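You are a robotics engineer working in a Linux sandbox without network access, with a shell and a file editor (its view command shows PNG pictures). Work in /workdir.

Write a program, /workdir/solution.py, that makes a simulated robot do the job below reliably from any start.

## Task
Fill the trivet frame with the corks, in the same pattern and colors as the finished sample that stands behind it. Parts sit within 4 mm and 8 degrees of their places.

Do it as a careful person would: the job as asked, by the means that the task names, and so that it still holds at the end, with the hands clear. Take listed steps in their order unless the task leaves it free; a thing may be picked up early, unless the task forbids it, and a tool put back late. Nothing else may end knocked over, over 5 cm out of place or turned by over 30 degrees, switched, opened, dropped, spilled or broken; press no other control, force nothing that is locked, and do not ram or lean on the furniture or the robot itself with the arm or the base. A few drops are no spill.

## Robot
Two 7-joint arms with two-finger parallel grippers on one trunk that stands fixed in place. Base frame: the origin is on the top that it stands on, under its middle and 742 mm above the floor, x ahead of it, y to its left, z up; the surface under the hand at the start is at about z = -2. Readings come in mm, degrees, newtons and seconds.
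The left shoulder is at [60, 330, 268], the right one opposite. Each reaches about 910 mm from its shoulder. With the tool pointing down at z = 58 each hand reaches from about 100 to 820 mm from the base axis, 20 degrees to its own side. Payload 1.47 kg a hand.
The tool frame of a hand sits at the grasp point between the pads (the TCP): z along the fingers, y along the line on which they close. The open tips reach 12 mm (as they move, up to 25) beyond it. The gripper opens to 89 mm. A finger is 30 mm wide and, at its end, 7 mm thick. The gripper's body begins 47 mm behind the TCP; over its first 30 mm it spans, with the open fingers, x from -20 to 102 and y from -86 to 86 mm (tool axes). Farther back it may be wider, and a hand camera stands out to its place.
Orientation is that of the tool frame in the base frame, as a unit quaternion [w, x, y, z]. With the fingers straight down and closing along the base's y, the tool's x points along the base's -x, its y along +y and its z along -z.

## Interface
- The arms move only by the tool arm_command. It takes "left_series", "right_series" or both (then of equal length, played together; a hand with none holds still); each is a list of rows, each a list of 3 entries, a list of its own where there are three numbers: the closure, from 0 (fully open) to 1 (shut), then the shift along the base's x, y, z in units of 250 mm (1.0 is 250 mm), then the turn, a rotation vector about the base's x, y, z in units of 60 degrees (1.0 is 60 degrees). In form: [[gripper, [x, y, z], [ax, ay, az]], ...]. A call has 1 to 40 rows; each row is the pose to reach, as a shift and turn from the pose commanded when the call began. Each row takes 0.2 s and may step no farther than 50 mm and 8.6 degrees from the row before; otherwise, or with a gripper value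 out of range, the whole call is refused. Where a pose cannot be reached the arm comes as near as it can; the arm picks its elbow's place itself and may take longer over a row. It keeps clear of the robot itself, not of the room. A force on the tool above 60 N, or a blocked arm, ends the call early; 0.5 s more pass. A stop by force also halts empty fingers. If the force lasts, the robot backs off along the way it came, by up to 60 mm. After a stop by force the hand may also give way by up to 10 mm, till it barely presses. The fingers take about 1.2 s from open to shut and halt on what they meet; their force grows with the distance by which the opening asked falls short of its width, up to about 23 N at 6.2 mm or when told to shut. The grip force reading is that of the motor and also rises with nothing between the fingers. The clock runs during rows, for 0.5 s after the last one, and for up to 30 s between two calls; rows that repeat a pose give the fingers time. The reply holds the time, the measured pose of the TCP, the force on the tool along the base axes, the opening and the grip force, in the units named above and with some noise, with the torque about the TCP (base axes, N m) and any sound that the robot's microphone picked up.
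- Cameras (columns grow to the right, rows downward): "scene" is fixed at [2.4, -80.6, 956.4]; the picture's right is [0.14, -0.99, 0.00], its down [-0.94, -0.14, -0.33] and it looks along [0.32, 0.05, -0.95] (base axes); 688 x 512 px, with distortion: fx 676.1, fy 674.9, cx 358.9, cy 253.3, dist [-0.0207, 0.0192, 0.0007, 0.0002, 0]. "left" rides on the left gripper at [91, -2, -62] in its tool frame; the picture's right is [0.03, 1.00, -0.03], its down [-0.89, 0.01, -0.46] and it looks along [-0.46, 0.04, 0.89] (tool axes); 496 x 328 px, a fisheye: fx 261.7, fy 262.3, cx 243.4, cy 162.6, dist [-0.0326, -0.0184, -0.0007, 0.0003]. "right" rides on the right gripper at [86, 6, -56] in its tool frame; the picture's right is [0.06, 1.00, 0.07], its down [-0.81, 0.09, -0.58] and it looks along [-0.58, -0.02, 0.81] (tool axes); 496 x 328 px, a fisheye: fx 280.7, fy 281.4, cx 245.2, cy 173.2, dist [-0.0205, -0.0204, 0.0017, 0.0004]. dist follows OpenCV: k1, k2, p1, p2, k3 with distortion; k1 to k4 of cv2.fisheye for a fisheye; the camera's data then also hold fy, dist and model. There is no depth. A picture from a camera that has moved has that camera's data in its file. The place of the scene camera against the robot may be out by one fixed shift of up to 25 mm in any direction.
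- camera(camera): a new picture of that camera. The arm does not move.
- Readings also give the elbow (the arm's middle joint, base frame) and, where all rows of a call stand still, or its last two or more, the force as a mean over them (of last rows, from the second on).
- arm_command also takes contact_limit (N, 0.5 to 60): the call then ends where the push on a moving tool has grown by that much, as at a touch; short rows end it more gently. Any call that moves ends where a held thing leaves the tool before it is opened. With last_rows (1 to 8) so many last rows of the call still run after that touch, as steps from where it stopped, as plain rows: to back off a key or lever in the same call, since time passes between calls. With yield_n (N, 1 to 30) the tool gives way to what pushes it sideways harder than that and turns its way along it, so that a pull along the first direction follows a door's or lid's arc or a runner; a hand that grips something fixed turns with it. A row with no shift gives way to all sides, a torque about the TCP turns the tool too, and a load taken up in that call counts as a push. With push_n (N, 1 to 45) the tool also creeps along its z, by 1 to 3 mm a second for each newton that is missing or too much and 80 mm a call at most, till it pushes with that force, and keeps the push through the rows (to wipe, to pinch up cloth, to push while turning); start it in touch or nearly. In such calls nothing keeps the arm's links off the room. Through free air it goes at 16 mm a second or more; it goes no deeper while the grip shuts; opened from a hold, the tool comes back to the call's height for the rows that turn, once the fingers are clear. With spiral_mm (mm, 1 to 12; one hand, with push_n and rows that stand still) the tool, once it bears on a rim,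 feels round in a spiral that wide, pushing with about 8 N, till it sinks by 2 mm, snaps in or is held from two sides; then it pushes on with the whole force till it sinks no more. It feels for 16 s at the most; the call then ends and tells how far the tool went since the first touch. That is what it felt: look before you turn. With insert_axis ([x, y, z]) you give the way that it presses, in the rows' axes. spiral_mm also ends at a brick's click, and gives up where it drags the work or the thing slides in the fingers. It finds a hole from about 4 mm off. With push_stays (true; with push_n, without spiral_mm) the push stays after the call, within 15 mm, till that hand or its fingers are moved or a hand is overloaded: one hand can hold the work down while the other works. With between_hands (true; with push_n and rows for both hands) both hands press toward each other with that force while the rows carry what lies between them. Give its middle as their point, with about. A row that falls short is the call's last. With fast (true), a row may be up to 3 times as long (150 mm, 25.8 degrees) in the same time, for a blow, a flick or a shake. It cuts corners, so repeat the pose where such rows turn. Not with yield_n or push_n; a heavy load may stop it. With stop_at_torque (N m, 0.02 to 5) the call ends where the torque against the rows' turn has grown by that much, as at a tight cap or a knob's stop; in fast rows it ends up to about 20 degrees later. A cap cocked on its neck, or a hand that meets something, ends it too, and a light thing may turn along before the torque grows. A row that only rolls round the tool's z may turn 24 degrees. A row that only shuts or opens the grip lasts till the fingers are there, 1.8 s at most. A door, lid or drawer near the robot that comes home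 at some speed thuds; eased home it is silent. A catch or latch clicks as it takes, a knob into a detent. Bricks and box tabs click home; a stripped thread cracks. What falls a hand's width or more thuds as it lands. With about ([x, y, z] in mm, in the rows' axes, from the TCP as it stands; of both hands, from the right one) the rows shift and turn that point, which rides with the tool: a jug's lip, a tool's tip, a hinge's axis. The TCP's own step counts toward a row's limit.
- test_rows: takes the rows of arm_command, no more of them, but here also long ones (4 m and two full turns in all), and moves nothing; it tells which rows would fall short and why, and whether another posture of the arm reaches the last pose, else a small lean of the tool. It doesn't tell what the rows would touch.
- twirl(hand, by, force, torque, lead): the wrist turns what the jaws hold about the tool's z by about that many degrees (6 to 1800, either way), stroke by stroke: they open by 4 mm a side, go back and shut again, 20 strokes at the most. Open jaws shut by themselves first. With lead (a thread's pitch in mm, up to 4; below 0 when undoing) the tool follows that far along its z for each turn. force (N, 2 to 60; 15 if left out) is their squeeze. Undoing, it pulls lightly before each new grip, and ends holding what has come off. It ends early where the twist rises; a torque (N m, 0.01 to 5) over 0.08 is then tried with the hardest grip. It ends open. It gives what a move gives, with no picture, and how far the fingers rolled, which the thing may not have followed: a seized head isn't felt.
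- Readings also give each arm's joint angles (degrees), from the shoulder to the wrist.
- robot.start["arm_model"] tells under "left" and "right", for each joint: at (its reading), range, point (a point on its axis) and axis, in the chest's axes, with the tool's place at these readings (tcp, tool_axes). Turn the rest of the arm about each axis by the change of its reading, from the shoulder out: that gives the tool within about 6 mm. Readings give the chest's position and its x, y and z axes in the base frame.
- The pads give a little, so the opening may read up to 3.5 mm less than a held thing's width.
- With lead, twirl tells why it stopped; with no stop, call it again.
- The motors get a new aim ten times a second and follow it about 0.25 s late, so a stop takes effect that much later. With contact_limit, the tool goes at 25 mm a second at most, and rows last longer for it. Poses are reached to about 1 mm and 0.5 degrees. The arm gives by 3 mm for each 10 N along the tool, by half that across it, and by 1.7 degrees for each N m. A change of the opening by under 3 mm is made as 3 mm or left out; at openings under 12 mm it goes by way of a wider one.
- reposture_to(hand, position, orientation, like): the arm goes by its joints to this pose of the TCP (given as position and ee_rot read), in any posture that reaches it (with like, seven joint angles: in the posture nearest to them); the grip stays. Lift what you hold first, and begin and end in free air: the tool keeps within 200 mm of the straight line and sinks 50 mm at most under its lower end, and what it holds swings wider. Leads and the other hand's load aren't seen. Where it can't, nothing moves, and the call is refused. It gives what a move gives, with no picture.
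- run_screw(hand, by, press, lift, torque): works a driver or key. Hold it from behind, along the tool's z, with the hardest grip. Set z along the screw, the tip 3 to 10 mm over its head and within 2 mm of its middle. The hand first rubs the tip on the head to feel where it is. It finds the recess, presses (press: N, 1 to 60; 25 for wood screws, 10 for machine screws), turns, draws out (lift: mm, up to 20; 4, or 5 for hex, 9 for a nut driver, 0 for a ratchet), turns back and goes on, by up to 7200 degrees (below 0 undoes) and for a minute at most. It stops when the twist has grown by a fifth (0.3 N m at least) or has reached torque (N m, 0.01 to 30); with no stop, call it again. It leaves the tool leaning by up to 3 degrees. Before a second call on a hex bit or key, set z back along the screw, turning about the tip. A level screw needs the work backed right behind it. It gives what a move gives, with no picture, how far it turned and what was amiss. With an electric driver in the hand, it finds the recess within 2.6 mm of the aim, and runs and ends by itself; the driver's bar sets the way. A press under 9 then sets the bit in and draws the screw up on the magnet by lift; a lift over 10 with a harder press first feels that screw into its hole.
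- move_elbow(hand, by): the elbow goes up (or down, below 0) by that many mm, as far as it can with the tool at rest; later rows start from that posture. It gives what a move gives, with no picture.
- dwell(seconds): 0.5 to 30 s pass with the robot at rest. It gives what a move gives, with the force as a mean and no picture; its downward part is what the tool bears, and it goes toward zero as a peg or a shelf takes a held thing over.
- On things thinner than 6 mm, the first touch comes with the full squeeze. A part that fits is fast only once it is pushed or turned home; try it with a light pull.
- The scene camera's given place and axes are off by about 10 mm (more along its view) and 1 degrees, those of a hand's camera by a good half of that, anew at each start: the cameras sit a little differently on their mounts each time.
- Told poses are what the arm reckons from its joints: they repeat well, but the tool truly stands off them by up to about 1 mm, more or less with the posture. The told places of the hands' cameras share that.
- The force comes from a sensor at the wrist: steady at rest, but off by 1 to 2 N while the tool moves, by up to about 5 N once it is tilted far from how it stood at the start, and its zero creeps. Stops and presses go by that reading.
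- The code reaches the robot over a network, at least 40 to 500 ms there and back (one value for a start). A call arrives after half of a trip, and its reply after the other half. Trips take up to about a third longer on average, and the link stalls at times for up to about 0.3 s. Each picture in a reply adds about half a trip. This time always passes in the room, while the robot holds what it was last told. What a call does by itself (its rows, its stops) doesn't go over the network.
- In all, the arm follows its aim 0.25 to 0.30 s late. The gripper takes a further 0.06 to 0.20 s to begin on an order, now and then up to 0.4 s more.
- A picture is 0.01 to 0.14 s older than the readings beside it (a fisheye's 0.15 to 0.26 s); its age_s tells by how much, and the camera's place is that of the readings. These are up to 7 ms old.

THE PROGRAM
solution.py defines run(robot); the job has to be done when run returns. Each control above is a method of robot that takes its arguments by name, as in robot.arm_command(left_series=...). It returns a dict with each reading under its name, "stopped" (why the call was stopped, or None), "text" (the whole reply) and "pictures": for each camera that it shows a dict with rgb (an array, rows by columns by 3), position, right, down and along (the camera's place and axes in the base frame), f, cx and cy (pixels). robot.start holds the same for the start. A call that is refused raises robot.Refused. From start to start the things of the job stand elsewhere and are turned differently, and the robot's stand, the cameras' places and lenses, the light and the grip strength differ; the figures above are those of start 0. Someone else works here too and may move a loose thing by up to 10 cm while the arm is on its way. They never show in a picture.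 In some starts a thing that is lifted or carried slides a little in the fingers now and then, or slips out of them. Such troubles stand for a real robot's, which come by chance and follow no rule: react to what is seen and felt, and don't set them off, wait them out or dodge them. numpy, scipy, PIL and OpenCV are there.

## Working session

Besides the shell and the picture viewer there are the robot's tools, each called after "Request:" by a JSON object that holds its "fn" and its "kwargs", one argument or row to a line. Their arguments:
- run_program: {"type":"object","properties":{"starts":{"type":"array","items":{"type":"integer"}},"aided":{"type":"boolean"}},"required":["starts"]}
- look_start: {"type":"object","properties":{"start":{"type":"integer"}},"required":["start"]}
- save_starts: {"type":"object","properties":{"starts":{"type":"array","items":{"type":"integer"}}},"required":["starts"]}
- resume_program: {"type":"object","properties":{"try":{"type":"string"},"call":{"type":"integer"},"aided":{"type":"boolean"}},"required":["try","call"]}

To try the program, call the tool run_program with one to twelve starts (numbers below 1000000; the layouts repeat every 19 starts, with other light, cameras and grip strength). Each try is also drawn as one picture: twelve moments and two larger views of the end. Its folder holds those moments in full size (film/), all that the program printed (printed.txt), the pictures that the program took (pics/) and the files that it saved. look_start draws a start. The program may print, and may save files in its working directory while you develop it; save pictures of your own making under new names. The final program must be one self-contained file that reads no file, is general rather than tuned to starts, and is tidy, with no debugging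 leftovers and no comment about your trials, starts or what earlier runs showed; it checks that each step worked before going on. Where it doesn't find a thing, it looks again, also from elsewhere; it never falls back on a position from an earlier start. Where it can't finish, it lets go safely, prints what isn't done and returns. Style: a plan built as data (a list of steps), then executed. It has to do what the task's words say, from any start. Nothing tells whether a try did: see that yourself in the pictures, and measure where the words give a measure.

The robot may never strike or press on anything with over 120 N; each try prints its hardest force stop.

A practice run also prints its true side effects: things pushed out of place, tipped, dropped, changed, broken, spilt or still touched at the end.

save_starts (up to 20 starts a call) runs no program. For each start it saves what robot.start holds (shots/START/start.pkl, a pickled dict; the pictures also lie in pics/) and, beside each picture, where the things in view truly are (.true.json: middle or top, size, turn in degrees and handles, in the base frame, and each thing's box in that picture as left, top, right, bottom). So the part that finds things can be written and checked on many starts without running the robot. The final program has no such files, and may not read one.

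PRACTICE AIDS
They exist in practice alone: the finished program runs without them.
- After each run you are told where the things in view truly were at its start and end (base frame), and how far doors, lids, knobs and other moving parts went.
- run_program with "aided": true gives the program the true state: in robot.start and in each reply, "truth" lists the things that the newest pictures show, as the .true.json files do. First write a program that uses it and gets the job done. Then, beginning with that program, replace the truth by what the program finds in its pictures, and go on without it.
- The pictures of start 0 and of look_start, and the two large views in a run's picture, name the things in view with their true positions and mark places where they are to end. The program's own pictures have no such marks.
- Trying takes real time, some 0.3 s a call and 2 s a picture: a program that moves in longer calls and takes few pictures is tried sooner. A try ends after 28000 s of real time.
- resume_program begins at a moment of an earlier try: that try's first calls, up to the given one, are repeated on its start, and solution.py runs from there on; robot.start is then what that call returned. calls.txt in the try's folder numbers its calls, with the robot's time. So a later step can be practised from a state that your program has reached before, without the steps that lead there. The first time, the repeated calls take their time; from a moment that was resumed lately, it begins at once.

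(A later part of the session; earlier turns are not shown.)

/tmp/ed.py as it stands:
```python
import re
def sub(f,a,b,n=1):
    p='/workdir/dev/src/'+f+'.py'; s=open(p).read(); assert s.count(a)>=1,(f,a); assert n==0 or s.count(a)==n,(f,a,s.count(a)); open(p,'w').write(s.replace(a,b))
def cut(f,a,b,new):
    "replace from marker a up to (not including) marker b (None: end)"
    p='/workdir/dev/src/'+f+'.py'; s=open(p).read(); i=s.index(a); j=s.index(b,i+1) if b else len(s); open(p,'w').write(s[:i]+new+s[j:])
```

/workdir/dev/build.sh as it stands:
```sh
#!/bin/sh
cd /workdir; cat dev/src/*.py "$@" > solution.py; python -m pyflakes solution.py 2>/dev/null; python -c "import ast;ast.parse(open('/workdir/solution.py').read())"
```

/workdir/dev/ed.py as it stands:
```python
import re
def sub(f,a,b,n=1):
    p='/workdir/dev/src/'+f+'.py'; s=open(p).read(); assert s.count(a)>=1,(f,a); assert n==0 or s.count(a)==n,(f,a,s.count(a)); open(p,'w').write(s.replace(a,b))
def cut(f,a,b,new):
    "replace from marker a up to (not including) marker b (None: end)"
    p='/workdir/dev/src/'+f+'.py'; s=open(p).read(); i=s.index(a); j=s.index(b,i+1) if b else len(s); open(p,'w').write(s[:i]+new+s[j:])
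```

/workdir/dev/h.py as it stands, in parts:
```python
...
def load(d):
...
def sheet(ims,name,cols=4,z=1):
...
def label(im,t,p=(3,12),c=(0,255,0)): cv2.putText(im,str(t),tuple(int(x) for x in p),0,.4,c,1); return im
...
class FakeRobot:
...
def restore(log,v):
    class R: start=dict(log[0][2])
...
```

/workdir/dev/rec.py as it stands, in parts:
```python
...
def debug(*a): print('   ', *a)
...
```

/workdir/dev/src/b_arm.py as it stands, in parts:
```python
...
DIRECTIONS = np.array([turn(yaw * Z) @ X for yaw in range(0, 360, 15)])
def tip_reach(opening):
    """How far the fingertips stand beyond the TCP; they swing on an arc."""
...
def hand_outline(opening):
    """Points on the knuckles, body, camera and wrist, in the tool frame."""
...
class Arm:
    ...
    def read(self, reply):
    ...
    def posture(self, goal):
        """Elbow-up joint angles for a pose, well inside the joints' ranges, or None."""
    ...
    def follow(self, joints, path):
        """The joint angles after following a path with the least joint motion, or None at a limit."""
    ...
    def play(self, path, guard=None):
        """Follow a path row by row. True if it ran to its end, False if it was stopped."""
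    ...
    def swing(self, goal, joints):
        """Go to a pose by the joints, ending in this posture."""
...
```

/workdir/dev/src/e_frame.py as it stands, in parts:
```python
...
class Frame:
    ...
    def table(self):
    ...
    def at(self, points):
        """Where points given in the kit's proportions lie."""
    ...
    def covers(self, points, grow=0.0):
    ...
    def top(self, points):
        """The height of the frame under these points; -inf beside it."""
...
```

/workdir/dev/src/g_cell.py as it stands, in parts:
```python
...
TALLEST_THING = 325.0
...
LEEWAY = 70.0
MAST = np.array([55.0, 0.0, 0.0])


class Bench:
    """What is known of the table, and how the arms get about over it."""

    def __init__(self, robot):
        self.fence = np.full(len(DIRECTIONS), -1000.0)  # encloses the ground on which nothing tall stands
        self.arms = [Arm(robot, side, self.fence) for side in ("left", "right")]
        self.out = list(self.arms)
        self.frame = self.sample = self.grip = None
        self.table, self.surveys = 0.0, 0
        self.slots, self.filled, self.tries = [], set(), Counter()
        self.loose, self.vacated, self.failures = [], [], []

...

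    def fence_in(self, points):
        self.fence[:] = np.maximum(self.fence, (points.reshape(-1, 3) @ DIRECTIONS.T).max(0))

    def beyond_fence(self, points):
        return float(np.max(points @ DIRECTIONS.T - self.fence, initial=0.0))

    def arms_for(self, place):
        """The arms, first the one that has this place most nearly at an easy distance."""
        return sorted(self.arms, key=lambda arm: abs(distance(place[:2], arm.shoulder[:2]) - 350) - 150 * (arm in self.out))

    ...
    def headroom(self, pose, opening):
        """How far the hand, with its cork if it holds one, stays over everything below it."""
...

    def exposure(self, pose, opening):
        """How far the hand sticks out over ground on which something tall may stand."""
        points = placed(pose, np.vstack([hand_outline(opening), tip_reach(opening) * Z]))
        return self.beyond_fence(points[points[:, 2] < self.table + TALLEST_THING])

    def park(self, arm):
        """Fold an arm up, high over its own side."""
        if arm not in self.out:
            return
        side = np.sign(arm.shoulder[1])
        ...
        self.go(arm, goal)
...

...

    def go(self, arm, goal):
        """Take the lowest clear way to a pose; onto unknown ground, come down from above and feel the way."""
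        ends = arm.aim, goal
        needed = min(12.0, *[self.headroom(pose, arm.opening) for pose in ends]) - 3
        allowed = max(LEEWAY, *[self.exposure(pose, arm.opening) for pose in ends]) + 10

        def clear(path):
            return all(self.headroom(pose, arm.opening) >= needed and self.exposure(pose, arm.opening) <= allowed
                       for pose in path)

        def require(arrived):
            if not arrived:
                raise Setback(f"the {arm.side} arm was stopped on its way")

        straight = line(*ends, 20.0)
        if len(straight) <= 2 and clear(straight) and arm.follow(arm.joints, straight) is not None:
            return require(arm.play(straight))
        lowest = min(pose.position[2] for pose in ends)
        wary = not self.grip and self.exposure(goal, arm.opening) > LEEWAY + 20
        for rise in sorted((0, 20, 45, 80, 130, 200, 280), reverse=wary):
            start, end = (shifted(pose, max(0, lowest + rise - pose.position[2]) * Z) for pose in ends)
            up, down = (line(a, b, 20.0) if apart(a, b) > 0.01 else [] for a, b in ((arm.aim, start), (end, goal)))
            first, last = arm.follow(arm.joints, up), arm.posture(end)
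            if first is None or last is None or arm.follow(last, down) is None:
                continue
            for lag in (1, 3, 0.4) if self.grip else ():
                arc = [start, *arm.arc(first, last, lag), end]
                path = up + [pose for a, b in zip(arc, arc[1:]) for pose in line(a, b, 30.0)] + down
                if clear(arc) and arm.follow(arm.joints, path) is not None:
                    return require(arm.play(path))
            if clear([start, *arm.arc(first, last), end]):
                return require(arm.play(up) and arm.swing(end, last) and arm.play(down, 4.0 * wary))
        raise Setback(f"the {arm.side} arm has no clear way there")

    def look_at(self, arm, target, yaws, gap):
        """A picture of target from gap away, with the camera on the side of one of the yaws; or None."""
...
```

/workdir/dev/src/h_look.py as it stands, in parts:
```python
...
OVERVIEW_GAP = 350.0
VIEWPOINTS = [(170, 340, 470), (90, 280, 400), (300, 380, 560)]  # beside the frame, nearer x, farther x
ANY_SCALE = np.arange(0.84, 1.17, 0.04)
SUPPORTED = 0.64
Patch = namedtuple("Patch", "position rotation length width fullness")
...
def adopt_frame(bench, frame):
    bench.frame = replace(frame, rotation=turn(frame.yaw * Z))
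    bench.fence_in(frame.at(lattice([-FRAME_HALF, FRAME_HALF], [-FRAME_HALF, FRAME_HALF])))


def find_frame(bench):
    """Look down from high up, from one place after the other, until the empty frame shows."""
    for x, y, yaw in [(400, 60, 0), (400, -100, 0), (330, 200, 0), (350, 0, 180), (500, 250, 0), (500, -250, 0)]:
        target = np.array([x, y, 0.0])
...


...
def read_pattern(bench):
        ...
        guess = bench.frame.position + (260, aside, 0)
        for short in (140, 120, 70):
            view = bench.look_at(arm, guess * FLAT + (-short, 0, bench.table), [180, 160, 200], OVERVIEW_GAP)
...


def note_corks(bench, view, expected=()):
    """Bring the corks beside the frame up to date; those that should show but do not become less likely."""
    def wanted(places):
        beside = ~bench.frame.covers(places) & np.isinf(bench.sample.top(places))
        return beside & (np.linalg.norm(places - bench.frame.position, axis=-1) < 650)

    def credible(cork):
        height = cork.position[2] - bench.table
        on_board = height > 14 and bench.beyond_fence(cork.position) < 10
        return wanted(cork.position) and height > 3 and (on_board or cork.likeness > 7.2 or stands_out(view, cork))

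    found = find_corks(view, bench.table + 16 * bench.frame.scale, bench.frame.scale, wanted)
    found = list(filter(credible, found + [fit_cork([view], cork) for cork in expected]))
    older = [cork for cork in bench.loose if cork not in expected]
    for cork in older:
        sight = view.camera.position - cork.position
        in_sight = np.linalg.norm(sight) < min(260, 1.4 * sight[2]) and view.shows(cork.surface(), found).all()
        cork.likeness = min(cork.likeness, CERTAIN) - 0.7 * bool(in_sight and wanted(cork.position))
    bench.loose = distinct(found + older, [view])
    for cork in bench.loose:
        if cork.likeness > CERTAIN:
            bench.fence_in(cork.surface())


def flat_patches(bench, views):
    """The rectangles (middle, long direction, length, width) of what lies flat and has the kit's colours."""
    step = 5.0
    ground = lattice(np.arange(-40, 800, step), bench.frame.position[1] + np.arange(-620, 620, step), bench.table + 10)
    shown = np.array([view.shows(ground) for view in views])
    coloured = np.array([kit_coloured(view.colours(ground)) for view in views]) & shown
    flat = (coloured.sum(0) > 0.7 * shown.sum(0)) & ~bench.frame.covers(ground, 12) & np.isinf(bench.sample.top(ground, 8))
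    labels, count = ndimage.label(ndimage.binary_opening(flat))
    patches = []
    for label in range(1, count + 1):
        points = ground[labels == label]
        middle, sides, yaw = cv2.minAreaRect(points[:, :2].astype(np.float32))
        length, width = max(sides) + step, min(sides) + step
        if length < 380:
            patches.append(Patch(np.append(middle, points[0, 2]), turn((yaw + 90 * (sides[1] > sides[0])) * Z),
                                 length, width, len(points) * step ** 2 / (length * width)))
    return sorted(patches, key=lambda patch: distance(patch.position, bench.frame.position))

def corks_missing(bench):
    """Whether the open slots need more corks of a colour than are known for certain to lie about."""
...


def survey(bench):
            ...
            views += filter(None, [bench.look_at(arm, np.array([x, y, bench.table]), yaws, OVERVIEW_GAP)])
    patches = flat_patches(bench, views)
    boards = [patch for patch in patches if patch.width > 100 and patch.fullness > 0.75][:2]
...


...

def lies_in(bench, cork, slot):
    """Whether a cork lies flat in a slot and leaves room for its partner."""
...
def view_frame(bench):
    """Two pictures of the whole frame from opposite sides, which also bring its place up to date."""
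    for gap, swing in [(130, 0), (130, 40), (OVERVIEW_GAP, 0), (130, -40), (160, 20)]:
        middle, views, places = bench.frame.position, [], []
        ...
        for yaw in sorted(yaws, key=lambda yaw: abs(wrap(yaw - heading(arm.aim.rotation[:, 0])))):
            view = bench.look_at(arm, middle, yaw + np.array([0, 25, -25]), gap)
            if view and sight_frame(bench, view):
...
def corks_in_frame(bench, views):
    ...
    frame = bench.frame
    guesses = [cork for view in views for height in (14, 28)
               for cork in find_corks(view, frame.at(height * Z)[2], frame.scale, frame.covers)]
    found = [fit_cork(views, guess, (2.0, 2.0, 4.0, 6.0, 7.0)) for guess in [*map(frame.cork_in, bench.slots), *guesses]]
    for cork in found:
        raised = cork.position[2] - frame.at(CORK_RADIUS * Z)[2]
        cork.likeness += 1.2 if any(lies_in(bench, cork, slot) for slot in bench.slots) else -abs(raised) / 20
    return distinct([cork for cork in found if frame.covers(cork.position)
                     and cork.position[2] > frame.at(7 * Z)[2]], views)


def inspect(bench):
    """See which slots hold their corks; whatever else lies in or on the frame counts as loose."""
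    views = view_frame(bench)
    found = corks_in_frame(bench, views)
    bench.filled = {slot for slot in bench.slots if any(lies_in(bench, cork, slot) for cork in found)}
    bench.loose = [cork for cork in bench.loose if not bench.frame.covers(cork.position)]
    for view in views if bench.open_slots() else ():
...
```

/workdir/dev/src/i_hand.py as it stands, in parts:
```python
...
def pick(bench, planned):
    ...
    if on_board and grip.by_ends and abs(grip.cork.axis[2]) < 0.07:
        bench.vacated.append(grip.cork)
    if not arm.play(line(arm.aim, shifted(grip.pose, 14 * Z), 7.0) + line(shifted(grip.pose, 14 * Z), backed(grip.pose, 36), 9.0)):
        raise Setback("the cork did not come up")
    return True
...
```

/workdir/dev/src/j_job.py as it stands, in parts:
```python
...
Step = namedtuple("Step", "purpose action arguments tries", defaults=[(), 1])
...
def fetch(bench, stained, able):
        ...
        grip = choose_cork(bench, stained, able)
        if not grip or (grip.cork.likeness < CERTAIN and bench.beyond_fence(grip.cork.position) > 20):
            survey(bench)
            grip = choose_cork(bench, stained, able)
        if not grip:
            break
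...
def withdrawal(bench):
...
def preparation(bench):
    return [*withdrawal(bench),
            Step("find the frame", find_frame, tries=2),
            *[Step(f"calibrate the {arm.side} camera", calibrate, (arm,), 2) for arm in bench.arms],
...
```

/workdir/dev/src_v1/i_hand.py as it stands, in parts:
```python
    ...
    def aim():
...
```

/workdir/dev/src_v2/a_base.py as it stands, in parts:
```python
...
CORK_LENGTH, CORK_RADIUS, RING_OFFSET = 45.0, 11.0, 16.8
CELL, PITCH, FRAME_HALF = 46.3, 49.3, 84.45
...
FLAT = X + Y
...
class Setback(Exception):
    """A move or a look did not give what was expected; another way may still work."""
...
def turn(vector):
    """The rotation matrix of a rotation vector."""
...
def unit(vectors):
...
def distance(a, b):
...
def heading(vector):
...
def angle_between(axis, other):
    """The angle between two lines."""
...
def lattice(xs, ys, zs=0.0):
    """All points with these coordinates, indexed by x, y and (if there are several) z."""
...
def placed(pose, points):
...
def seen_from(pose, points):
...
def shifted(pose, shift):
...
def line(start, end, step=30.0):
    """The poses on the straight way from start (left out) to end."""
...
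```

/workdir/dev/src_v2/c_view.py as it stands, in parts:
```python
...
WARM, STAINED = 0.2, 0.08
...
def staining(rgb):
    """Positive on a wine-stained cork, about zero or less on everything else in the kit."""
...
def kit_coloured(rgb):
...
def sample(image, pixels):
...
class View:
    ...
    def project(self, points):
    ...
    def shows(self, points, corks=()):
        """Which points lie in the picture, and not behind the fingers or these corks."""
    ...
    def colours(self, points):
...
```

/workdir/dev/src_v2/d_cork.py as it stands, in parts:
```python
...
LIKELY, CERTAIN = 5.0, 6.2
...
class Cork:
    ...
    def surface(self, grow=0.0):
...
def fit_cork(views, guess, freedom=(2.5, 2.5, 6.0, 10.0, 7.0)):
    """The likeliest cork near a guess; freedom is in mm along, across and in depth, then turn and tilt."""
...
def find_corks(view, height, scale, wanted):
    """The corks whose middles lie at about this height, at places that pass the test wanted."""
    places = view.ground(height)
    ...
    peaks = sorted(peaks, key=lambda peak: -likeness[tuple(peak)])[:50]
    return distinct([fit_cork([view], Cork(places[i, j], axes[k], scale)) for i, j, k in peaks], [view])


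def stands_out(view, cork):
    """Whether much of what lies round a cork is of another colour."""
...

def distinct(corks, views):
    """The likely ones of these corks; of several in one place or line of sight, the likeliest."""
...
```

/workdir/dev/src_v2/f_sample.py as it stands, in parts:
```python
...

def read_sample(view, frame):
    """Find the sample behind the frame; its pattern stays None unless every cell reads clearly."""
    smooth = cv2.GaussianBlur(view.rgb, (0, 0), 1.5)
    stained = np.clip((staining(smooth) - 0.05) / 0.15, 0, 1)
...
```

View /workdir/o.png

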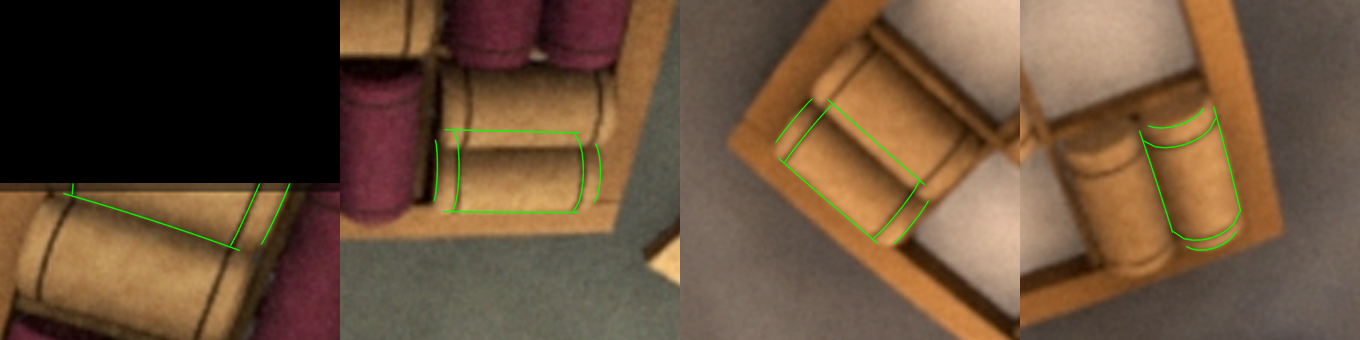

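```bash
cd /workdir && cat dev/insp.py; export OMP_NUM_THREADS=1 OPENBLAS_NUM_THREADS=1 && cat > /tmp/a.py <<'EOF'
exec(open('/workdir/dev/h.py').read())
for d in sorted(glob.glob('runs/01[245]*')):
    log,vs=load(d); st=log[0][2]; o=[]
    for s in ('left','right'):
        v=[v for v in vs if v.side==s][0]; p=v.picture
        lens=seen_from(v.tool,v.camera.position); tilt=angle_between(v.camera.rotation[:,2],v.tool.rotation[:,2]); top=tilt-np.degrees(p['cy']/p['f'])
        o+= [lens[0],lens[2],tilt,top,lens[0]-(110-lens[2])*np.tan(np.radians(top))]
    s=vs[-1].extra['state']
    print(d[9:],np.round(o).astype(int), s['sample'] and (np.round(s['sample'][0][:2]).astype(int),np.round((s['sample'][0]-s['frame'][0])[:2]).astype(int),int(s['sample'][1])), np.round(st['left_position']).astype(int),np.round(st['right_position']).astype(int))
EOF
python /tmp/a.py | sed 's/array//g'
```

```text
exec(open('/workdir/dev/h.py').read())
rows=[];emp=[];ims=[]
for d in sorted(sum([glob.glob('runs/'+a+'*') for a in sys.argv[1:]],[])):
    log,vs=load(d); w=[v for v in vs if v.tag=='view_frame']
    pairs=[(a,b) for a,b in zip(w,w[1:]) if b.call-a.call<5][::1]
    if len(pairs)>4: pairs=pairs[:3]+pairs[-1:]
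    for p in pairs:
        b=restore(log,p[0]); P=[];S=[]
        for v in p: ok=sight_frame(b,v); P.append(b.frame.position); S.append(round(float(b.frame.support),2))
        adopt_frame(b,replace(b.frame,position=np.mean(P,0))); R=[]
        for s in b.slots:
            m=b.frame.cork_in(s); c=fit_cork(p,m,(2.0,2.0,4.0,6.0,7.0)); e=c.position-m.position
            r=[e@m.axis,e@np.cross(Z,m.axis),e[2],angle_between(c.axis,m.axis),c.likeness]
            (R if s in b.filled else emp).append(r)
        rows+=R; R=np.array(R)
        if len(R): print(d[5:],p[0].call,p[0].side,len(R),S,P[0]-P[1],'mean',R.mean(0),'max',np.abs(R).max(0)[:4],'min',R[:,4].min().round(1))
    if pairs: ims+=[v.rgb for v in pairs[-1]]
emp=np.array(emp); print('empty',emp[np.argsort(-emp[:,4])[:8]])
sheet(ims[:6],'o.png',3)
start59 [ 86 -61  35   0  87  90 -58  34  -1  93] (([543, 120]), ([212,  25]), 11) [438 151 294] [ 437 -224  296]
start60 [ 90 -56  34   1  87  91 -62  30  -4 103] (([542,  -6]), ([260,  23]), 10) [462  28 312] [ 478 -451  280]
start61 [ 84 -59  34   1  82  88 -62  27  -7 110] (([541, 250]), ([259,  25]), 0) [393 297 290] [387 -57 339]
start68 [ 83 -57  32  -5  99  90 -60  33  -5 106] (([594, -61]), ([268,  -3]), -7) [462 -26 268] [ 380 -482  341]
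start73 [ 83 -57  36   4  73  87 -60  31  -2  92] None [430 171 291] [ 421 -191  312]Traceback (most recent call last):
  File "/tmp/a.py", line 5, in <module>
    v=[v for v in vs if v.side==s][0]; p=v.picture
      ~~~~~~~~~~~~~~~~~~~~~~~~~~~~^^^
IndexError: list index out of range
```

```bash
cd /workdir && export OMP_NUM_THREADS=1 OPENBLAS_NUM_THREADS=1 && sed -i 's/01\[245\]/01[145]/' /tmp/a.py; python /tmp/a.py | sed 's/array//g'; cat > /tmp/b.py <<'EOF'
exec(open('/workdir/dev/h.py').read())
# top-down mosaics from the high views, with hand outline points of the first 60 calls
ims=[]
for d in sys.argv[1:]:
    log,vs=load('runs/'+d); s=vs[-1].extra['state']; hi=[v for v in vs if v.tool.position[2]>280 and v.tag in('survey','find_frame','read_pattern')][:6]
    g=lattice(np.arange(900,-100,-4.),np.arange(900,-600,-4.),s['table'])
    C=np.array([np.where(v.shows(g)[...,None],v.colours(g),np.nan) for v in hi]); im=np.nan_to_num(np.nanmedian(C,0)); im=np.clip(im*1.3,0,255).astype(np.uint8).copy()
    for v in hi:
        P=placed(v.tool,hand_outline(88)); px=np.c_[(900-P[:,1])/4,(900-P[:,0])/4].astype(np.int32); cv2.polylines(im,[cv2.convexHull(px)],True,(0,255,0),1)
    label(im,d[9:]); ims.append(im)
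sheet(ims,'o.png',4)
EOF
python /tmp/b.py 015_start{96,100,101,102,103,104,109,113} 014_start{70,72,73,74} 2>/dev/null
```

```text
start0 [ 91 -61  28  -8 114  87 -56  36   0  86] (([577,  23]), ([238, -45]), -3) [463  16 329] [ 410 -310  340]
start10 [ 90 -57  27  -8 114  95 -63  31  -4 107] (([548, 134]), ([235,  20]), -3) [433 164 261] [ 416 -203  281]
start69 [ 83 -57  28  -9 109  86 -58  34   1  83] (([552, 193]), ([241,  44]), 14) [412 212 292] [ 447 -122  284]
start70 [ 87 -61  29  -4 100  85 -58  26  -6 102] (([481,  19]), ([228, -35]), 2) [381  92 291] [ 426 -246  276]
start72 [ 90 -60  28  -9 116  91 -62  28  -6 109] (([ 561, -107]), ([245, -23]), -25) [462 -19 341] [ 444 -461  253]
start73 [ 83 -57  36   4  73  87 -60  31  -2  92] (([565, 186]), ([250,  -8]), 1) [430 171 291] [ 421 -191  312]
start74 [ 89 -58  27  -8 113  94 -62  33  -1  96] (([548, 265]), ([270,  14]), -4) [133 724 335] [459 -62 262]
start79 [ 87 -58  29  -6 105  88 -62  30  -5 103] (([542,  -4]), ([182, -32]), 10) [391  29 306] [ 395 -349  281]
start100 [ 86 -59  27  -8 109  96 -60  28  -9 123] (([436,  40]), ([173, -92]), -15) [389  42 289] [ 397 -237  323]
start101 [ 93 -58  30  -6 111  96 -63  31  -7 118] (([528,   4]), ([274, -54]), -13) [463   9 342] [ 460 -463  326]
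start102 [ 94 -62  36  -3 103  88 -61  36   3  79] (([487,  81]), ([200, -13]), 0) [381  90 304] [ 436 -282  306]
start103 [ 83 -56  32  -4  94  96 -62  35   1  93] (([499,  54]), ([227, -95]), -14) [431 166 291] [ 370 -128  346]
start104 [ 93 -62  27 -10 123  92 -62  30  -7 114] (([575, 101]), ([285, -15]), 28) [446 123 249] [ 405 -224  297]
start109 [ 90 -61  36   3  82  95 -63  30  -6 114] (([511,  63]), ([212,   7]), -4) [451 105 269] [ 393 -339  341]
start113 [ 91 -59  33  -4 103  87 -61  28 -10 118] (([542, 218]), ([275,  -2]), 12) [162 718 322] [383 -82 296]
start96 [ 88 -58  28 -11 121  90 -56  33  -2  95] (([564, 169]), ([214, -27]), -5) [396 241 334] [ 441 -140  256]
```

View /workdir/o.png

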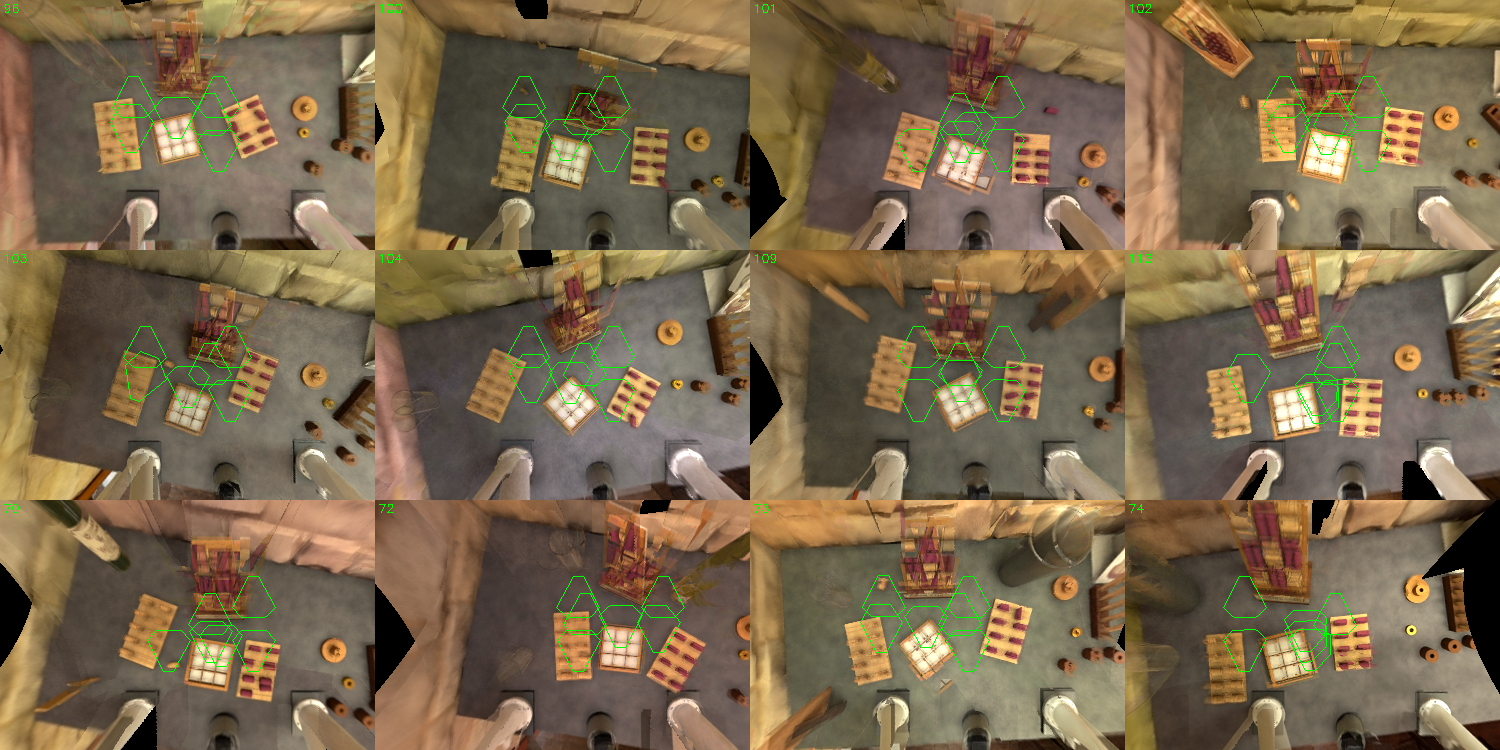

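```bash
cd /workdir && export OMP_NUM_THREADS=1 OPENBLAS_NUM_THREADS=1 && cat > /tmp/a.py <<'EOF'
exec(open('/workdir/dev/h.py').read())
from multiprocessing import Pool
def one(d):
    log,vs=load(d); out=[]
    w=[v for v in vs if v.tag=='survey'][:4]; b=restore(log,w[0]); w=[v for v in w if v.call<w[0].call+14]
    P=flat_patches(b,w); boards=[p for p in P if p.width>100 and p.fullness>.75][:2]
    for board in boards: b.fence_in(placed(board, lattice([-0.5, 0.5], [-0.5, 0.5]) * (board.length, board.width, 0)))
    fence=b.fence.copy()
    for v in [v for v in vs if v.tag in('survey','look_closely')][:14]:
        b.loose=[]; b.fence[:]=fence; note_corks(b,v); b.fence[:]=fence
        for c in b.loose:
            if not any((np.abs(seen_from(p,c.position))[:2]<(p.length/2+5,p.width/2+5)).all() for p in boards):
                x,y=v.project(c.position); r=distance(v.camera.position,c.position); s=40*270/r
                im=cv2.warpAffine(v.rgb,np.array([[50/s,0,50-x*50/s],[0,50/s,50-y*50/s]]),(100,100),flags=cv2.INTER_CUBIC)
                out.append((d[14:],c.position,c.likeness,b.beyond_fence(c.position),r,np.clip(im*1.3,0,255).astype(np.uint8),stands_out(v,c)))
    return out
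with Pool(2) as p: R=sum(p.map(one,sorted(glob.glob('runs/01[145]*'))+['runs/012_start59','runs/012_start61','runs/012_start68']),[])
pickle.dump(R,open('/tmp/outl.pkl','wb'))
R.sort(key=lambda r:-r[2]); print(len(R))
sheet([label(label(r[5].copy(),f'{r[0]} {r[2]:.1f} {"S" if r[6] else ""}'),f'o{r[3]:.0f} r{r[4]:.0f}',(3,95)) for r in R[:98]],'o.png',14)
EOF
time python /tmp/a.py
```

```text
58
real	2m35.561s
user	4m55.015s
sys	0m2.559s
```

View /workdir/o.png

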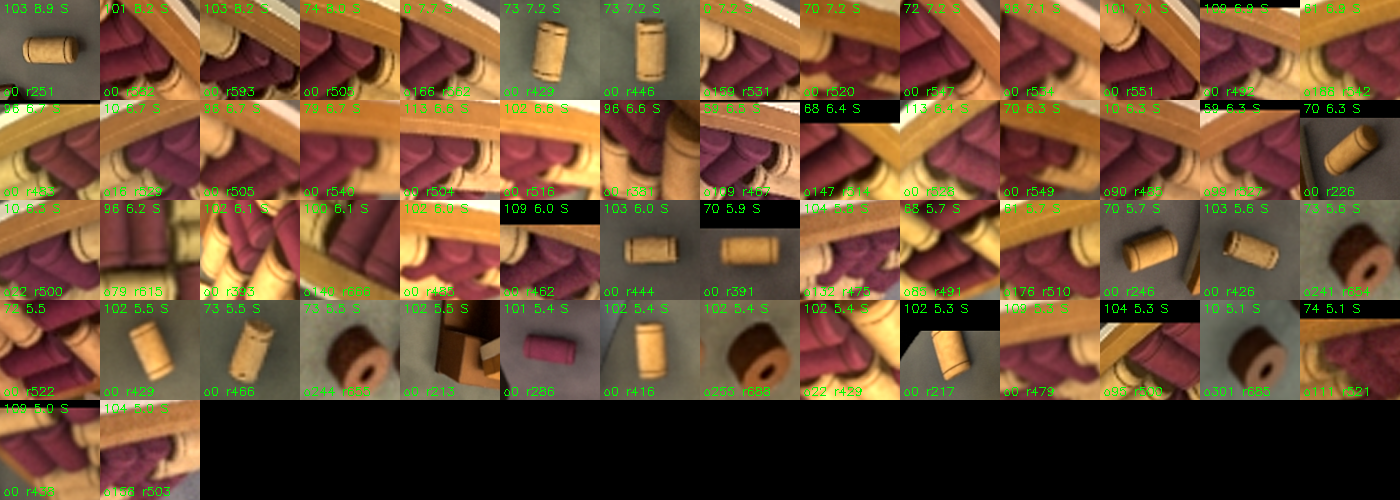

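```bash
cd /workdir && cat > /tmp/e.py <<'EOF'
exec(open('/workdir/dev/ed.py').read())
# --- moving about
sub('g_cell','''        self.fence = np.full(len(DIRECTIONS), -1000.0)  # encloses the ground on which nothing tall stands
''','''        self.fence = np.full(len(DIRECTIONS), -1000.0)  # encloses the ground on which nothing tall stands
        self.room = extent(WORKSPACE)  # encloses the ground on which no wall stands
''')
sub('g_cell','''MAST = np.array([55.0, 0.0, 0.0])
''','''MAST = np.array([55.0, 0.0, 0.0])
WORKSPACE = lattice([150, 460], [-350, 350])


def extent(points):
    """How far these points reach in each of the level directions."""
    return np.max(points.reshape(-1, 3) @ DIRECTIONS.T, axis=0, initial=-np.inf)
''')
cut('g_cell',"    def fence_in(","    def arms_for(",'''    def fence_in(self, points):
        np.maximum(self.fence, extent(points), out=self.fence)
        np.maximum(self.room, self.fence, out=self.room)

    def beyond_fence(self, place):
        return max(0.0, np.max(extent(place) - self.fence))

''')
cut('g_cell',"    def exposure(","    def park(",'''    def overhang(self, pose, opening):
        """For each direction, how far the hand sticks out to where something may stand in its way."""
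        points = placed(pose, np.vstack([hand_outline(opening), tip_reach(opening) * Z]))
        low = points[points[:, 2] < self.table + TALLEST_THING]
        return np.maximum(extent(low) - self.fence, extent(points) - self.room)

    def exposure(self, pose, opening):
        return np.max(self.overhang(pose, opening))

    def way_out(self, pose, opening, height):
        """The poses from this one up to a height and, if the hand is exposed there, inward."""
        way = [pose]
        if height > pose.position[2] + 0.01:
            way += line(pose, shifted(pose, (height - pose.position[2]) * Z), 20.0)
        while self.frame and len(way) < 40 and self.exposure(way[-1], opening) > LEEWAY:
            way.append(shifted(way[-1], -15 * DIRECTIONS[np.argmax(self.overhang(way[-1], opening))]))
        return way

    def lift_clear(self, arm):
        """Raise a hand from where it starts to over everything on the table."""
        arm.play(line(arm.aim, shifted(arm.aim, max(0.0, TALLEST_THING + 45 - arm.aim.position[2]) * Z)))

''')
cut('g_cell',"    def go(","    def look_at(",'''    def go(self, arm, goal):
        """Take the lowest clear way to a pose; an exposed pose is approached slowly, by feel."""
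        ends, opening = (arm.aim, goal), arm.opening
        needed = min(12.0, *[self.headroom(pose, opening) for pose in ends]) - 3
        guard = 4.0 if self.exposure(goal, opening) > LEEWAY else None

        def clear(path, allowed=np.inf):
            return all(self.headroom(pose, opening) >= needed and self.exposure(pose, opening) <= allowed
                       for pose in path)

        def require(arrived):
            if not arrived:
                raise Setback(f"the {arm.side} arm was stopped on its way")

        straight = line(*ends, 20.0)
        if len(straight) <= 2 and clear(straight) and arm.follow(arm.joints, straight) is not None:
            return require(arm.play(straight, guard))
        for rise in (0, 20, 45, 80, 130, 200, 280):
            height = min(pose.position[2] for pose in ends) + rise
            up, down = self.way_out(arm.aim, opening, height), self.way_out(goal, opening, height)[::-1]
            start, end, up, down = up[-1], down[0], up[1:], down[1:]
            first, last = arm.follow(arm.joints, up), arm.posture(end)
            if first is None or last is None or arm.follow(last, down) is None or not clear([*up, end, *down]):
                continue
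            allowed = max(LEEWAY, self.exposure(start, opening)) + 15
            for lag in (1, 3, 0.4) if self.grip else ():
                arc = [start, *arm.arc(first, last, lag), end]
                path = up + [pose for a, b in zip(arc, arc[1:]) for pose in line(a, b, 30.0)]
                if clear(arc, allowed) and arm.follow(arm.joints, path + down) is not None:
                    return require(arm.play(path) and arm.play(down, guard))
            if clear(arm.arc(first, last), allowed):
                return require(arm.play(up) and arm.swing(end, last) and arm.play(down, guard))
        raise Setback(f"the {arm.side} arm has no clear way there")

''')
sub('j_job',"    return [*withdrawal(bench),\n","""    return [*[Step(f"lift the {arm.side} hand clear", Bench.lift_clear, (arm,), 2) for arm in bench.arms],
            *withdrawal(bench),
""")
sub('j_job',"if not grip or (grip.cork.likeness < CERTAIN and bench.beyond_fence(grip.cork.position) > 20):","if not grip:")

# --- corks
sub('d_cork',"    return distinct([fit_cork([view], Cork(places[i, j], axes[k], scale)) for i, j, k in peaks], [view])","    return [fit_cork([view], Cork(places[i, j], axes[k], scale)) for i, j, k in peaks]")
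sub('d_cork','"""The corks whose middles lie at about this height, at places that pass the test wanted."""','"""What may be corks with their middles at about this height, at places that pass the test wanted."""')
cut('d_cork',"def stands_out(","def distinct(",'''def blending(view, cork):
    """The share of what lies round a cork that is of its own colour."""
    around = cork.scale * DIRECTIONS[:, :2] @ [33 * cork.axis, 22 * np.cross(Z, cork.axis)]
    colours = view.colours(cork.position + around)
    return np.mean(staining(colours) > STAINED if cork.stained else kit_coloured(colours))


''')
sub('f_sample','''

def read_sample(''','''
    def hides(self, points, eye):
        """Which points lie under the sample or, as seen from eye, behind it."""
        sight = points + np.multiply.outer(np.linspace(0, 0.7, 15), eye - points)
        return (self.top(sight, 4.0) > sight[..., 2]).any(0)


def read_sample(''')

# --- looking
sub('h_look',"VIEWPOINTS = [(170, 340, 470), (90, 280, 400), (300, 380, 560)]  # beside the frame, nearer x, farther x\n",
 "VIEWPOINTS = [(170, 340, 400), (80, 380, 330), (240, 300, 360)]  # beside the frame, x looking out, x looking in\nSEARCH_RANGE = 260.0\n")
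sub('h_look','''    bench.fence_in(frame.at(lattice([-FRAME_HALF, FRAME_HALF], [-FRAME_HALF, FRAME_HALF])))
''','''    bench.fence_in(frame.at(lattice([-FRAME_HALF, FRAME_HALF], [-FRAME_HALF, FRAME_HALF])))
    np.maximum(bench.room, extent(lattice([150, 460], frame.position[1] + np.array([-220, 220]))), out=bench.room)
''')
sub('h_look',"[(400, 60, 0), (400, -100, 0), (330, 200, 0), (350, 0, 180), (500, 250, 0), (500, -250, 0)]","[(400, 60, 0), (400, -100, 0), (330, 200, 0), (350, 0, 180), (400, 250, 180), (400, -250, 180)]")
sub('h_look',"for short in (140, 120, 70):","for short in (140, 120, 90):")
cut('h_look',"def note_corks(","def corks_missing(",'''def note_corks(bench, view, expected=()):
    """Bring the corks beside the frame up to date; those that should show but do not become less likely."""
    def wanted(places):
        near = np.max(places @ DIRECTIONS.T - bench.fence, axis=-1) < SEARCH_RANGE
        return near & ~bench.frame.covers(places) & ~bench.sample.hides(places, view.camera.position)

    def credible(cork):
        height, astray = cork.position[2] - bench.table, bench.beyond_fence(cork.position)
        on_board = height > 14 and astray < 10
        plain_to_see = blending(view, cork) < 0.6 and (astray < 30 or cork.likeness >= CERTAIN)
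        return wanted(cork.position) and height > 3 and (on_board or plain_to_see or cork.likeness > 7.2)

    found = find_corks(view, bench.table + 16 * bench.frame.scale, bench.frame.scale, wanted)
    for cork in found:
        if cork.likeness < CERTAIN and blending(view, cork) < 0.1:
            cork.likeness = min(cork.likeness + 1.5, CERTAIN)
    found = distinct(filter(credible, found + [fit_cork([view], cork) for cork in expected]), [view])
    older = [cork for cork in bench.loose if cork not in expected]
    for cork in older:
        sight = view.camera.position - cork.position
        in_sight = np.linalg.norm(sight) < min(260, 1.4 * sight[2]) and view.shows(cork.surface(), found).all()
        cork.likeness = min(cork.likeness, CERTAIN) - 0.7 * bool(in_sight and wanted(cork.position))
    bench.loose = distinct(found + older, [view])


def flat_patches(bench, views):
    """The broad and the small patches of what lies flat and has the kit's colours, those near the frame first."""
    step = 5.0
    ground = lattice(np.arange(-40, 800, step), bench.frame.position[1] + np.arange(-620, 620, step), bench.table + 10)

    def patches(mask):
        labels, count = ndimage.label(mask)
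        for label in range(1, count + 1):
            points = ground[labels == label]
            middle, sides, yaw = cv2.minAreaRect(points[:, :2].astype(np.float32))
            length, width = max(sides) + step, min(sides) + step
            if length < 380:
                yield Patch(np.append(middle, points[0, 2]), turn((yaw + 90 * (sides[1] > sides[0])) * Z),
                            length, width, len(points) * step ** 2 / (length * width))

    shown = np.array([view.shows(ground) & ~bench.sample.hides(ground, view.camera.position) for view in views])
    coloured = np.array([kit_coloured(view.colours(ground)) for view in views]) & shown
    flat = (coloured.sum(0) > 0.7 * shown.sum(0)) & ~bench.frame.covers(ground, 12)
    broad = ndimage.binary_opening(ndimage.binary_fill_holes(flat), cv2.getStructuringElement(cv2.MORPH_ELLIPSE, (13, 13)))
    small = ndimage.binary_opening(flat & ~ndimage.binary_dilation(broad, iterations=3))
    return [sorted(patches(mask), key=lambda patch: distance(patch.position, bench.frame.position))
            for mask in (broad, small)]


''')
cut('h_look',"    patches = flat_patches(bench, views)","def lies_in(",'''    if not views:
        raise Setback("neither hand could be brought over the table")
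    broad, small = flat_patches(bench, views)
    boards = [patch for patch in broad if patch.width > 120 and patch.fullness > 0.8
              and distance(patch.position, bench.frame.position) < 450][:2]
    for board in boards:
        bench.fence_in(placed(board, lattice([-0.5, 0.5], [-0.5, 0.5]) * (board.length, board.width, 0)))
    for view in views:
        note_corks(bench, view)
    debug("boards", len(views), [(p.position, round(p.length), round(p.width), round(p.fullness, 2)) for p in boards], len(small))
    for board in boards:
        count = int(board.length / 100) + 1
        for place in (np.arange(count) + 0.5) / count - 0.5:
            look_closely(bench, placed(board, place * board.length * X), heading(board.rotation[:, 0]) + 180 * (place > 0))
    for patch in small + broad:
        if corks_missing(bench) and bench.beyond_fence(patch.position) < 200:
            look_closely(bench, patch.position, heading(bench.frame.position - patch.position))
    debug("corks", Counter((c.stained, c.likeness >= CERTAIN) for c in bench.loose))


def look_closely(bench, target, yaw):
    """Note the corks at a place, seen from over it or, where that is not safe, from nearer the frame."""
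    arm = min(bench.arms, key=lambda arm: distance(arm.shoulder, target))
    inward = unit((bench.frame.position - target) * FLAT)
    for short, gap in [(0, 125), (0, 200), (60, 160), (120, 200), (180, 220)]:
        yaws = heading(inward) + np.array([0, 40, -40]) if short else yaw + np.array([0, 180, 90, -90])
        view = bench.look_at(arm, target + short * inward, yaws, gap)
        if view:
            return note_corks(bench, view)


''')
cut('h_look',"    guesses = [cork for view in views for height in (14, 28)","def inspect(",'''    guesses = [cork for view in views for height in (14, 28)
               for cork in distinct(find_corks(view, frame.at(height * Z)[2], frame.scale, frame.covers), [view])]
    found = []
    for guess in [*map(frame.cork_in, bench.slots), *guesses]:
        showing = [view for view in views if view.shows(guess.surface()).mean() > 0.8]
        cork = fit_cork(showing or views, guess, (2.0, 2.0, 4.0, 6.0, 7.0))
        if cork.likeness > 3.0 and any(lies_in(bench, cork, slot) for slot in bench.slots):
            cork.likeness = max(cork.likeness + 1.2, LIKELY + 0.3)
        else:
            cork.likeness -= abs(cork.position[2] - frame.at(CORK_RADIUS * Z)[2]) / 20 + 1.5 * (len(showing) == 1)
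        if frame.covers(cork.position) and cork.position[2] > frame.at(7 * Z)[2]:
            found.append(cork)
    return distinct(found, views)


''')
sub('h_look',"view = bench.look_at(arm, middle, yaw + np.array([0, 25, -25]), gap)","view = bench.look_at(arm, middle + 12 * turn(yaw * Z) @ X, yaw + np.array([0, 25, -25]), gap)")
sub('h_look',"[(130, 0), (130, 40), (OVERVIEW_GAP, 0), (130, -40), (160, 20)]","[(135, 0), (135, 40), (OVERVIEW_GAP, 0), (135, -40), (160, 20)]")
sub('i_hand',"        bench.vacated.append(grip.cork)\n","        bench.vacated.append(grip.cork)\n        bench.fence_in(grip.cork.surface(10.0))\n")
EOF
python /tmp/e.py; dev/build.sh dev/rec.py; export OMP_NUM_THREADS=1;  python dev/call.py 015_start102 right 242 | cut -c1-300; python dev/call.py 015_start96 right 412 413| cut -c1-300; python dev/call.py 015_start103 right 312 313 314| cut -c1-300;  grep -v '^$' runs/015_start96/printed.txt | grep '^\[19[0-3]\]';  python dev/call.py 015_start96 left 192 193| cut -c1-300; grep -v '^$' runs/015_start100/printed.txt | grep '^\[1\(8[5-9]\|9[0-3]\)\]\|^\[268\|^\[403'; grep 'pick' runs/015_start102/printed.txt | sed -n 7,11p
```

```text
242 reposture_to {'hand': array('right', dtype='<U5'), 'position': array([438.01, 255.12, 360.14]), 'orientation': array([0.02, 0.96, 0.05, 0.26]), 'like': array([ 61.9 ,  41.89,  10.57,  43.04, -35.7 ,  85.62,  62.92])} it found no way there; nothing moved
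412 camera []  -> None None None None []
413 reposture_to {'hand': array('right', dtype='<U5'), 'position': array([ 320., -330.,  520.]), 'orientation': array([0., 1., 0., 0.]), 'like': array([ -0.02, -28.36,   0.  ,  93.14,   0.  , 115.22,  -0.01])} it found no way there; nothing moved
312 arm_command (14, array([  0.,   0., -16.]), array([0., 0., 0.])) 2.0 -> [293.7, 201.1, 52.9] [66.3, 33.4, 0.0, 100.9, -0.1, 45.7, -3.4] [-0.3, -1.2, -0.2] 12.5 ["l changed by as much as was asked; the commanded pose now lies on the row's line, as far along as the tool got"]
313 arm_command (17, array([ -8.06, -18.12,   0.  ]), array([0., 0., 0.]))  -> [287.0, 183.9, 53.2] [66.2, 30.2, 0.0, 106.3, -0.2, 43.2, -3.2] [1.6, -1.0, 2.2] 12.5 []
314 arm_command (8, array([-0.24, -0.07, 40.  ]), array([0., 0., 0.]))  -> [285.1, 182.5, 90.5] [65.9, 26.2, 0.5, 105.6, -0.4, 48.2, -3.2] [-0.3, -1.2, -1.2] 12.5 []
[192]     pick left [474.7 400.9  12.5] 7.0 z [ 0.  -0.1 -1. ] True [ 0.  -0.  27.4] 56
[193]   the fingers met something on their way down
[193] free the hand
[193] inspect the frame
192 camera []  -> None None None None []
193 arm_command (2, array([  0.53,   3.68, -29.62]), array([-4.48, -0.73,  2.88])) 3.0 -> [473.8, 401.3, 80.0] [-9.3, 4.8, -1.1, 138.7, 3.3, 36.3, -3.9] [0.7, -0.8, -0.6] 56.2 ["l changed by as much as was asked; the commanded pose now lies on the row's line, as far along as the tool got"]
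[191]     seat ((1, 1), 1) held [-0.2  0.3 28.2] 10.4 frame [263.2 132.1   7.5] -14.6 0.88 off [-6.5 -0.3 29.2] z [-0.2  0.1 -1. ]
[191]   the left arm cannot go straight there
[191] free the hand
[268]       check [-0.6  2.7  0. ] 1.3 8.1 0.86
[268]   the cork is not seen to lie in its slot
[268] free the hand
[268] inspect the frame
[403]       check [-1.3 -2.3 -0.5] 3.0 6.9 0.89
[403]   the cork is not seen to lie in its slot
[403] free the hand
[403] inspect the frame
[210]     pick left [282.6 319.1  15.9] 8.2 z [-0.2 -0.  -1. ] True [-0.   0.  27.6] 57
[227]     pick left [489.7 408.7   8.3] 11.0 z [ 0.  0. -1.] True [ 0.   0.  27.6] 57
[255]     pick right [479.4 255.5  15.3] 10.4 z [-0.   0.2 -1. ] False [ 0. -0. 22.] 34
[269]     pick right [430.4 252.8  17. ] 10.6 z [ 0.  0. -1.] True [ 0.   0.  27.6] 57
[324]     pick left [104.4 225.3   7.5] 10.8 z [-0.3  0.6 -0.8] True [ 0.  -0.  27.6] 57
```

```bash
cd /workdir && export OMP_NUM_THREADS=1; python dev/call.py 015_start96 right 410 411 414 415 | cut -c1-200; python dev/call.py 015_start96 left 411 414 415 | cut -c1-200; grep -h "REFUSED" runs/01[0-5]*/printed.txt | cut -c1-150
```

```text
410 arm_command (6, array([ 0.,  0., 20.]), array([ 0., -0., -0.]))  -> [395.7, 216.8, 67.4] [55.8, 43.5, 3.7, 81.1, -3.3, 55.6, -43.1] [-0.6, -0.3, -0.4] 47.9 []
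411 arm_command (2, array([ 0.,  0., 30.]), array([ 0., -0., -0.]))  -> [395.6, 216.7, 97.4] [55.5, 40.9, 4.1, 80.4, -3.1, 58.5, -43.2] [-0.5, -0.4, -0.5] 88.5 []
414 reposture_to [ 320. -330.  520.]  -> [319.6, -330.4, 520.6] [-0.1, -28.4, 0.0, 93.1, 0.0, 115.2, -0.1] [-0.5, -0.3, -0.3] 88.5 []
415 reposture_to [350.83 195.67 134.15]  -> [319.7, -330.2, 520.4] [0.0, -28.3, 0.0, 93.0, 0.0, 115.3, -0.1] [-0.5, -0.3, -0.4] 88.5 []
411 arm_command []  -> [320.0, 396.3, 520.1] [-13.7, -27.0, -0.4, 92.2, -0.1, 114.8, -13.8] [1.3, -0.8, -0.4] 88.5 []
414 reposture_to [ 320. -330.  520.]  -> [320.0, 396.2, 520.1] [-13.7, -27.0, -0.4, 92.2, -0.1, 114.8, -13.8] [1.2, -0.8, -0.4] 88.5 []
415 reposture_to [350.83 195.67 134.15]  -> [350.7, 195.7, 133.9] [24.7, -21.3, 0.1, 154.7, 0.0, 46.7, -80.1] [1.2, -0.7, -0.1] 88.5 []
[277]   #REFUSED reposture_to it found no way there; nothing moved
[242]   #REFUSED reposture_to it found no way there; nothing moved
[311]   #REFUSED reposture_to it found no way there; nothing moved
[444]   #REFUSED reposture_to it found no way there; nothing moved
[413]   #REFUSED reposture_to it found no way there; nothing moved
```

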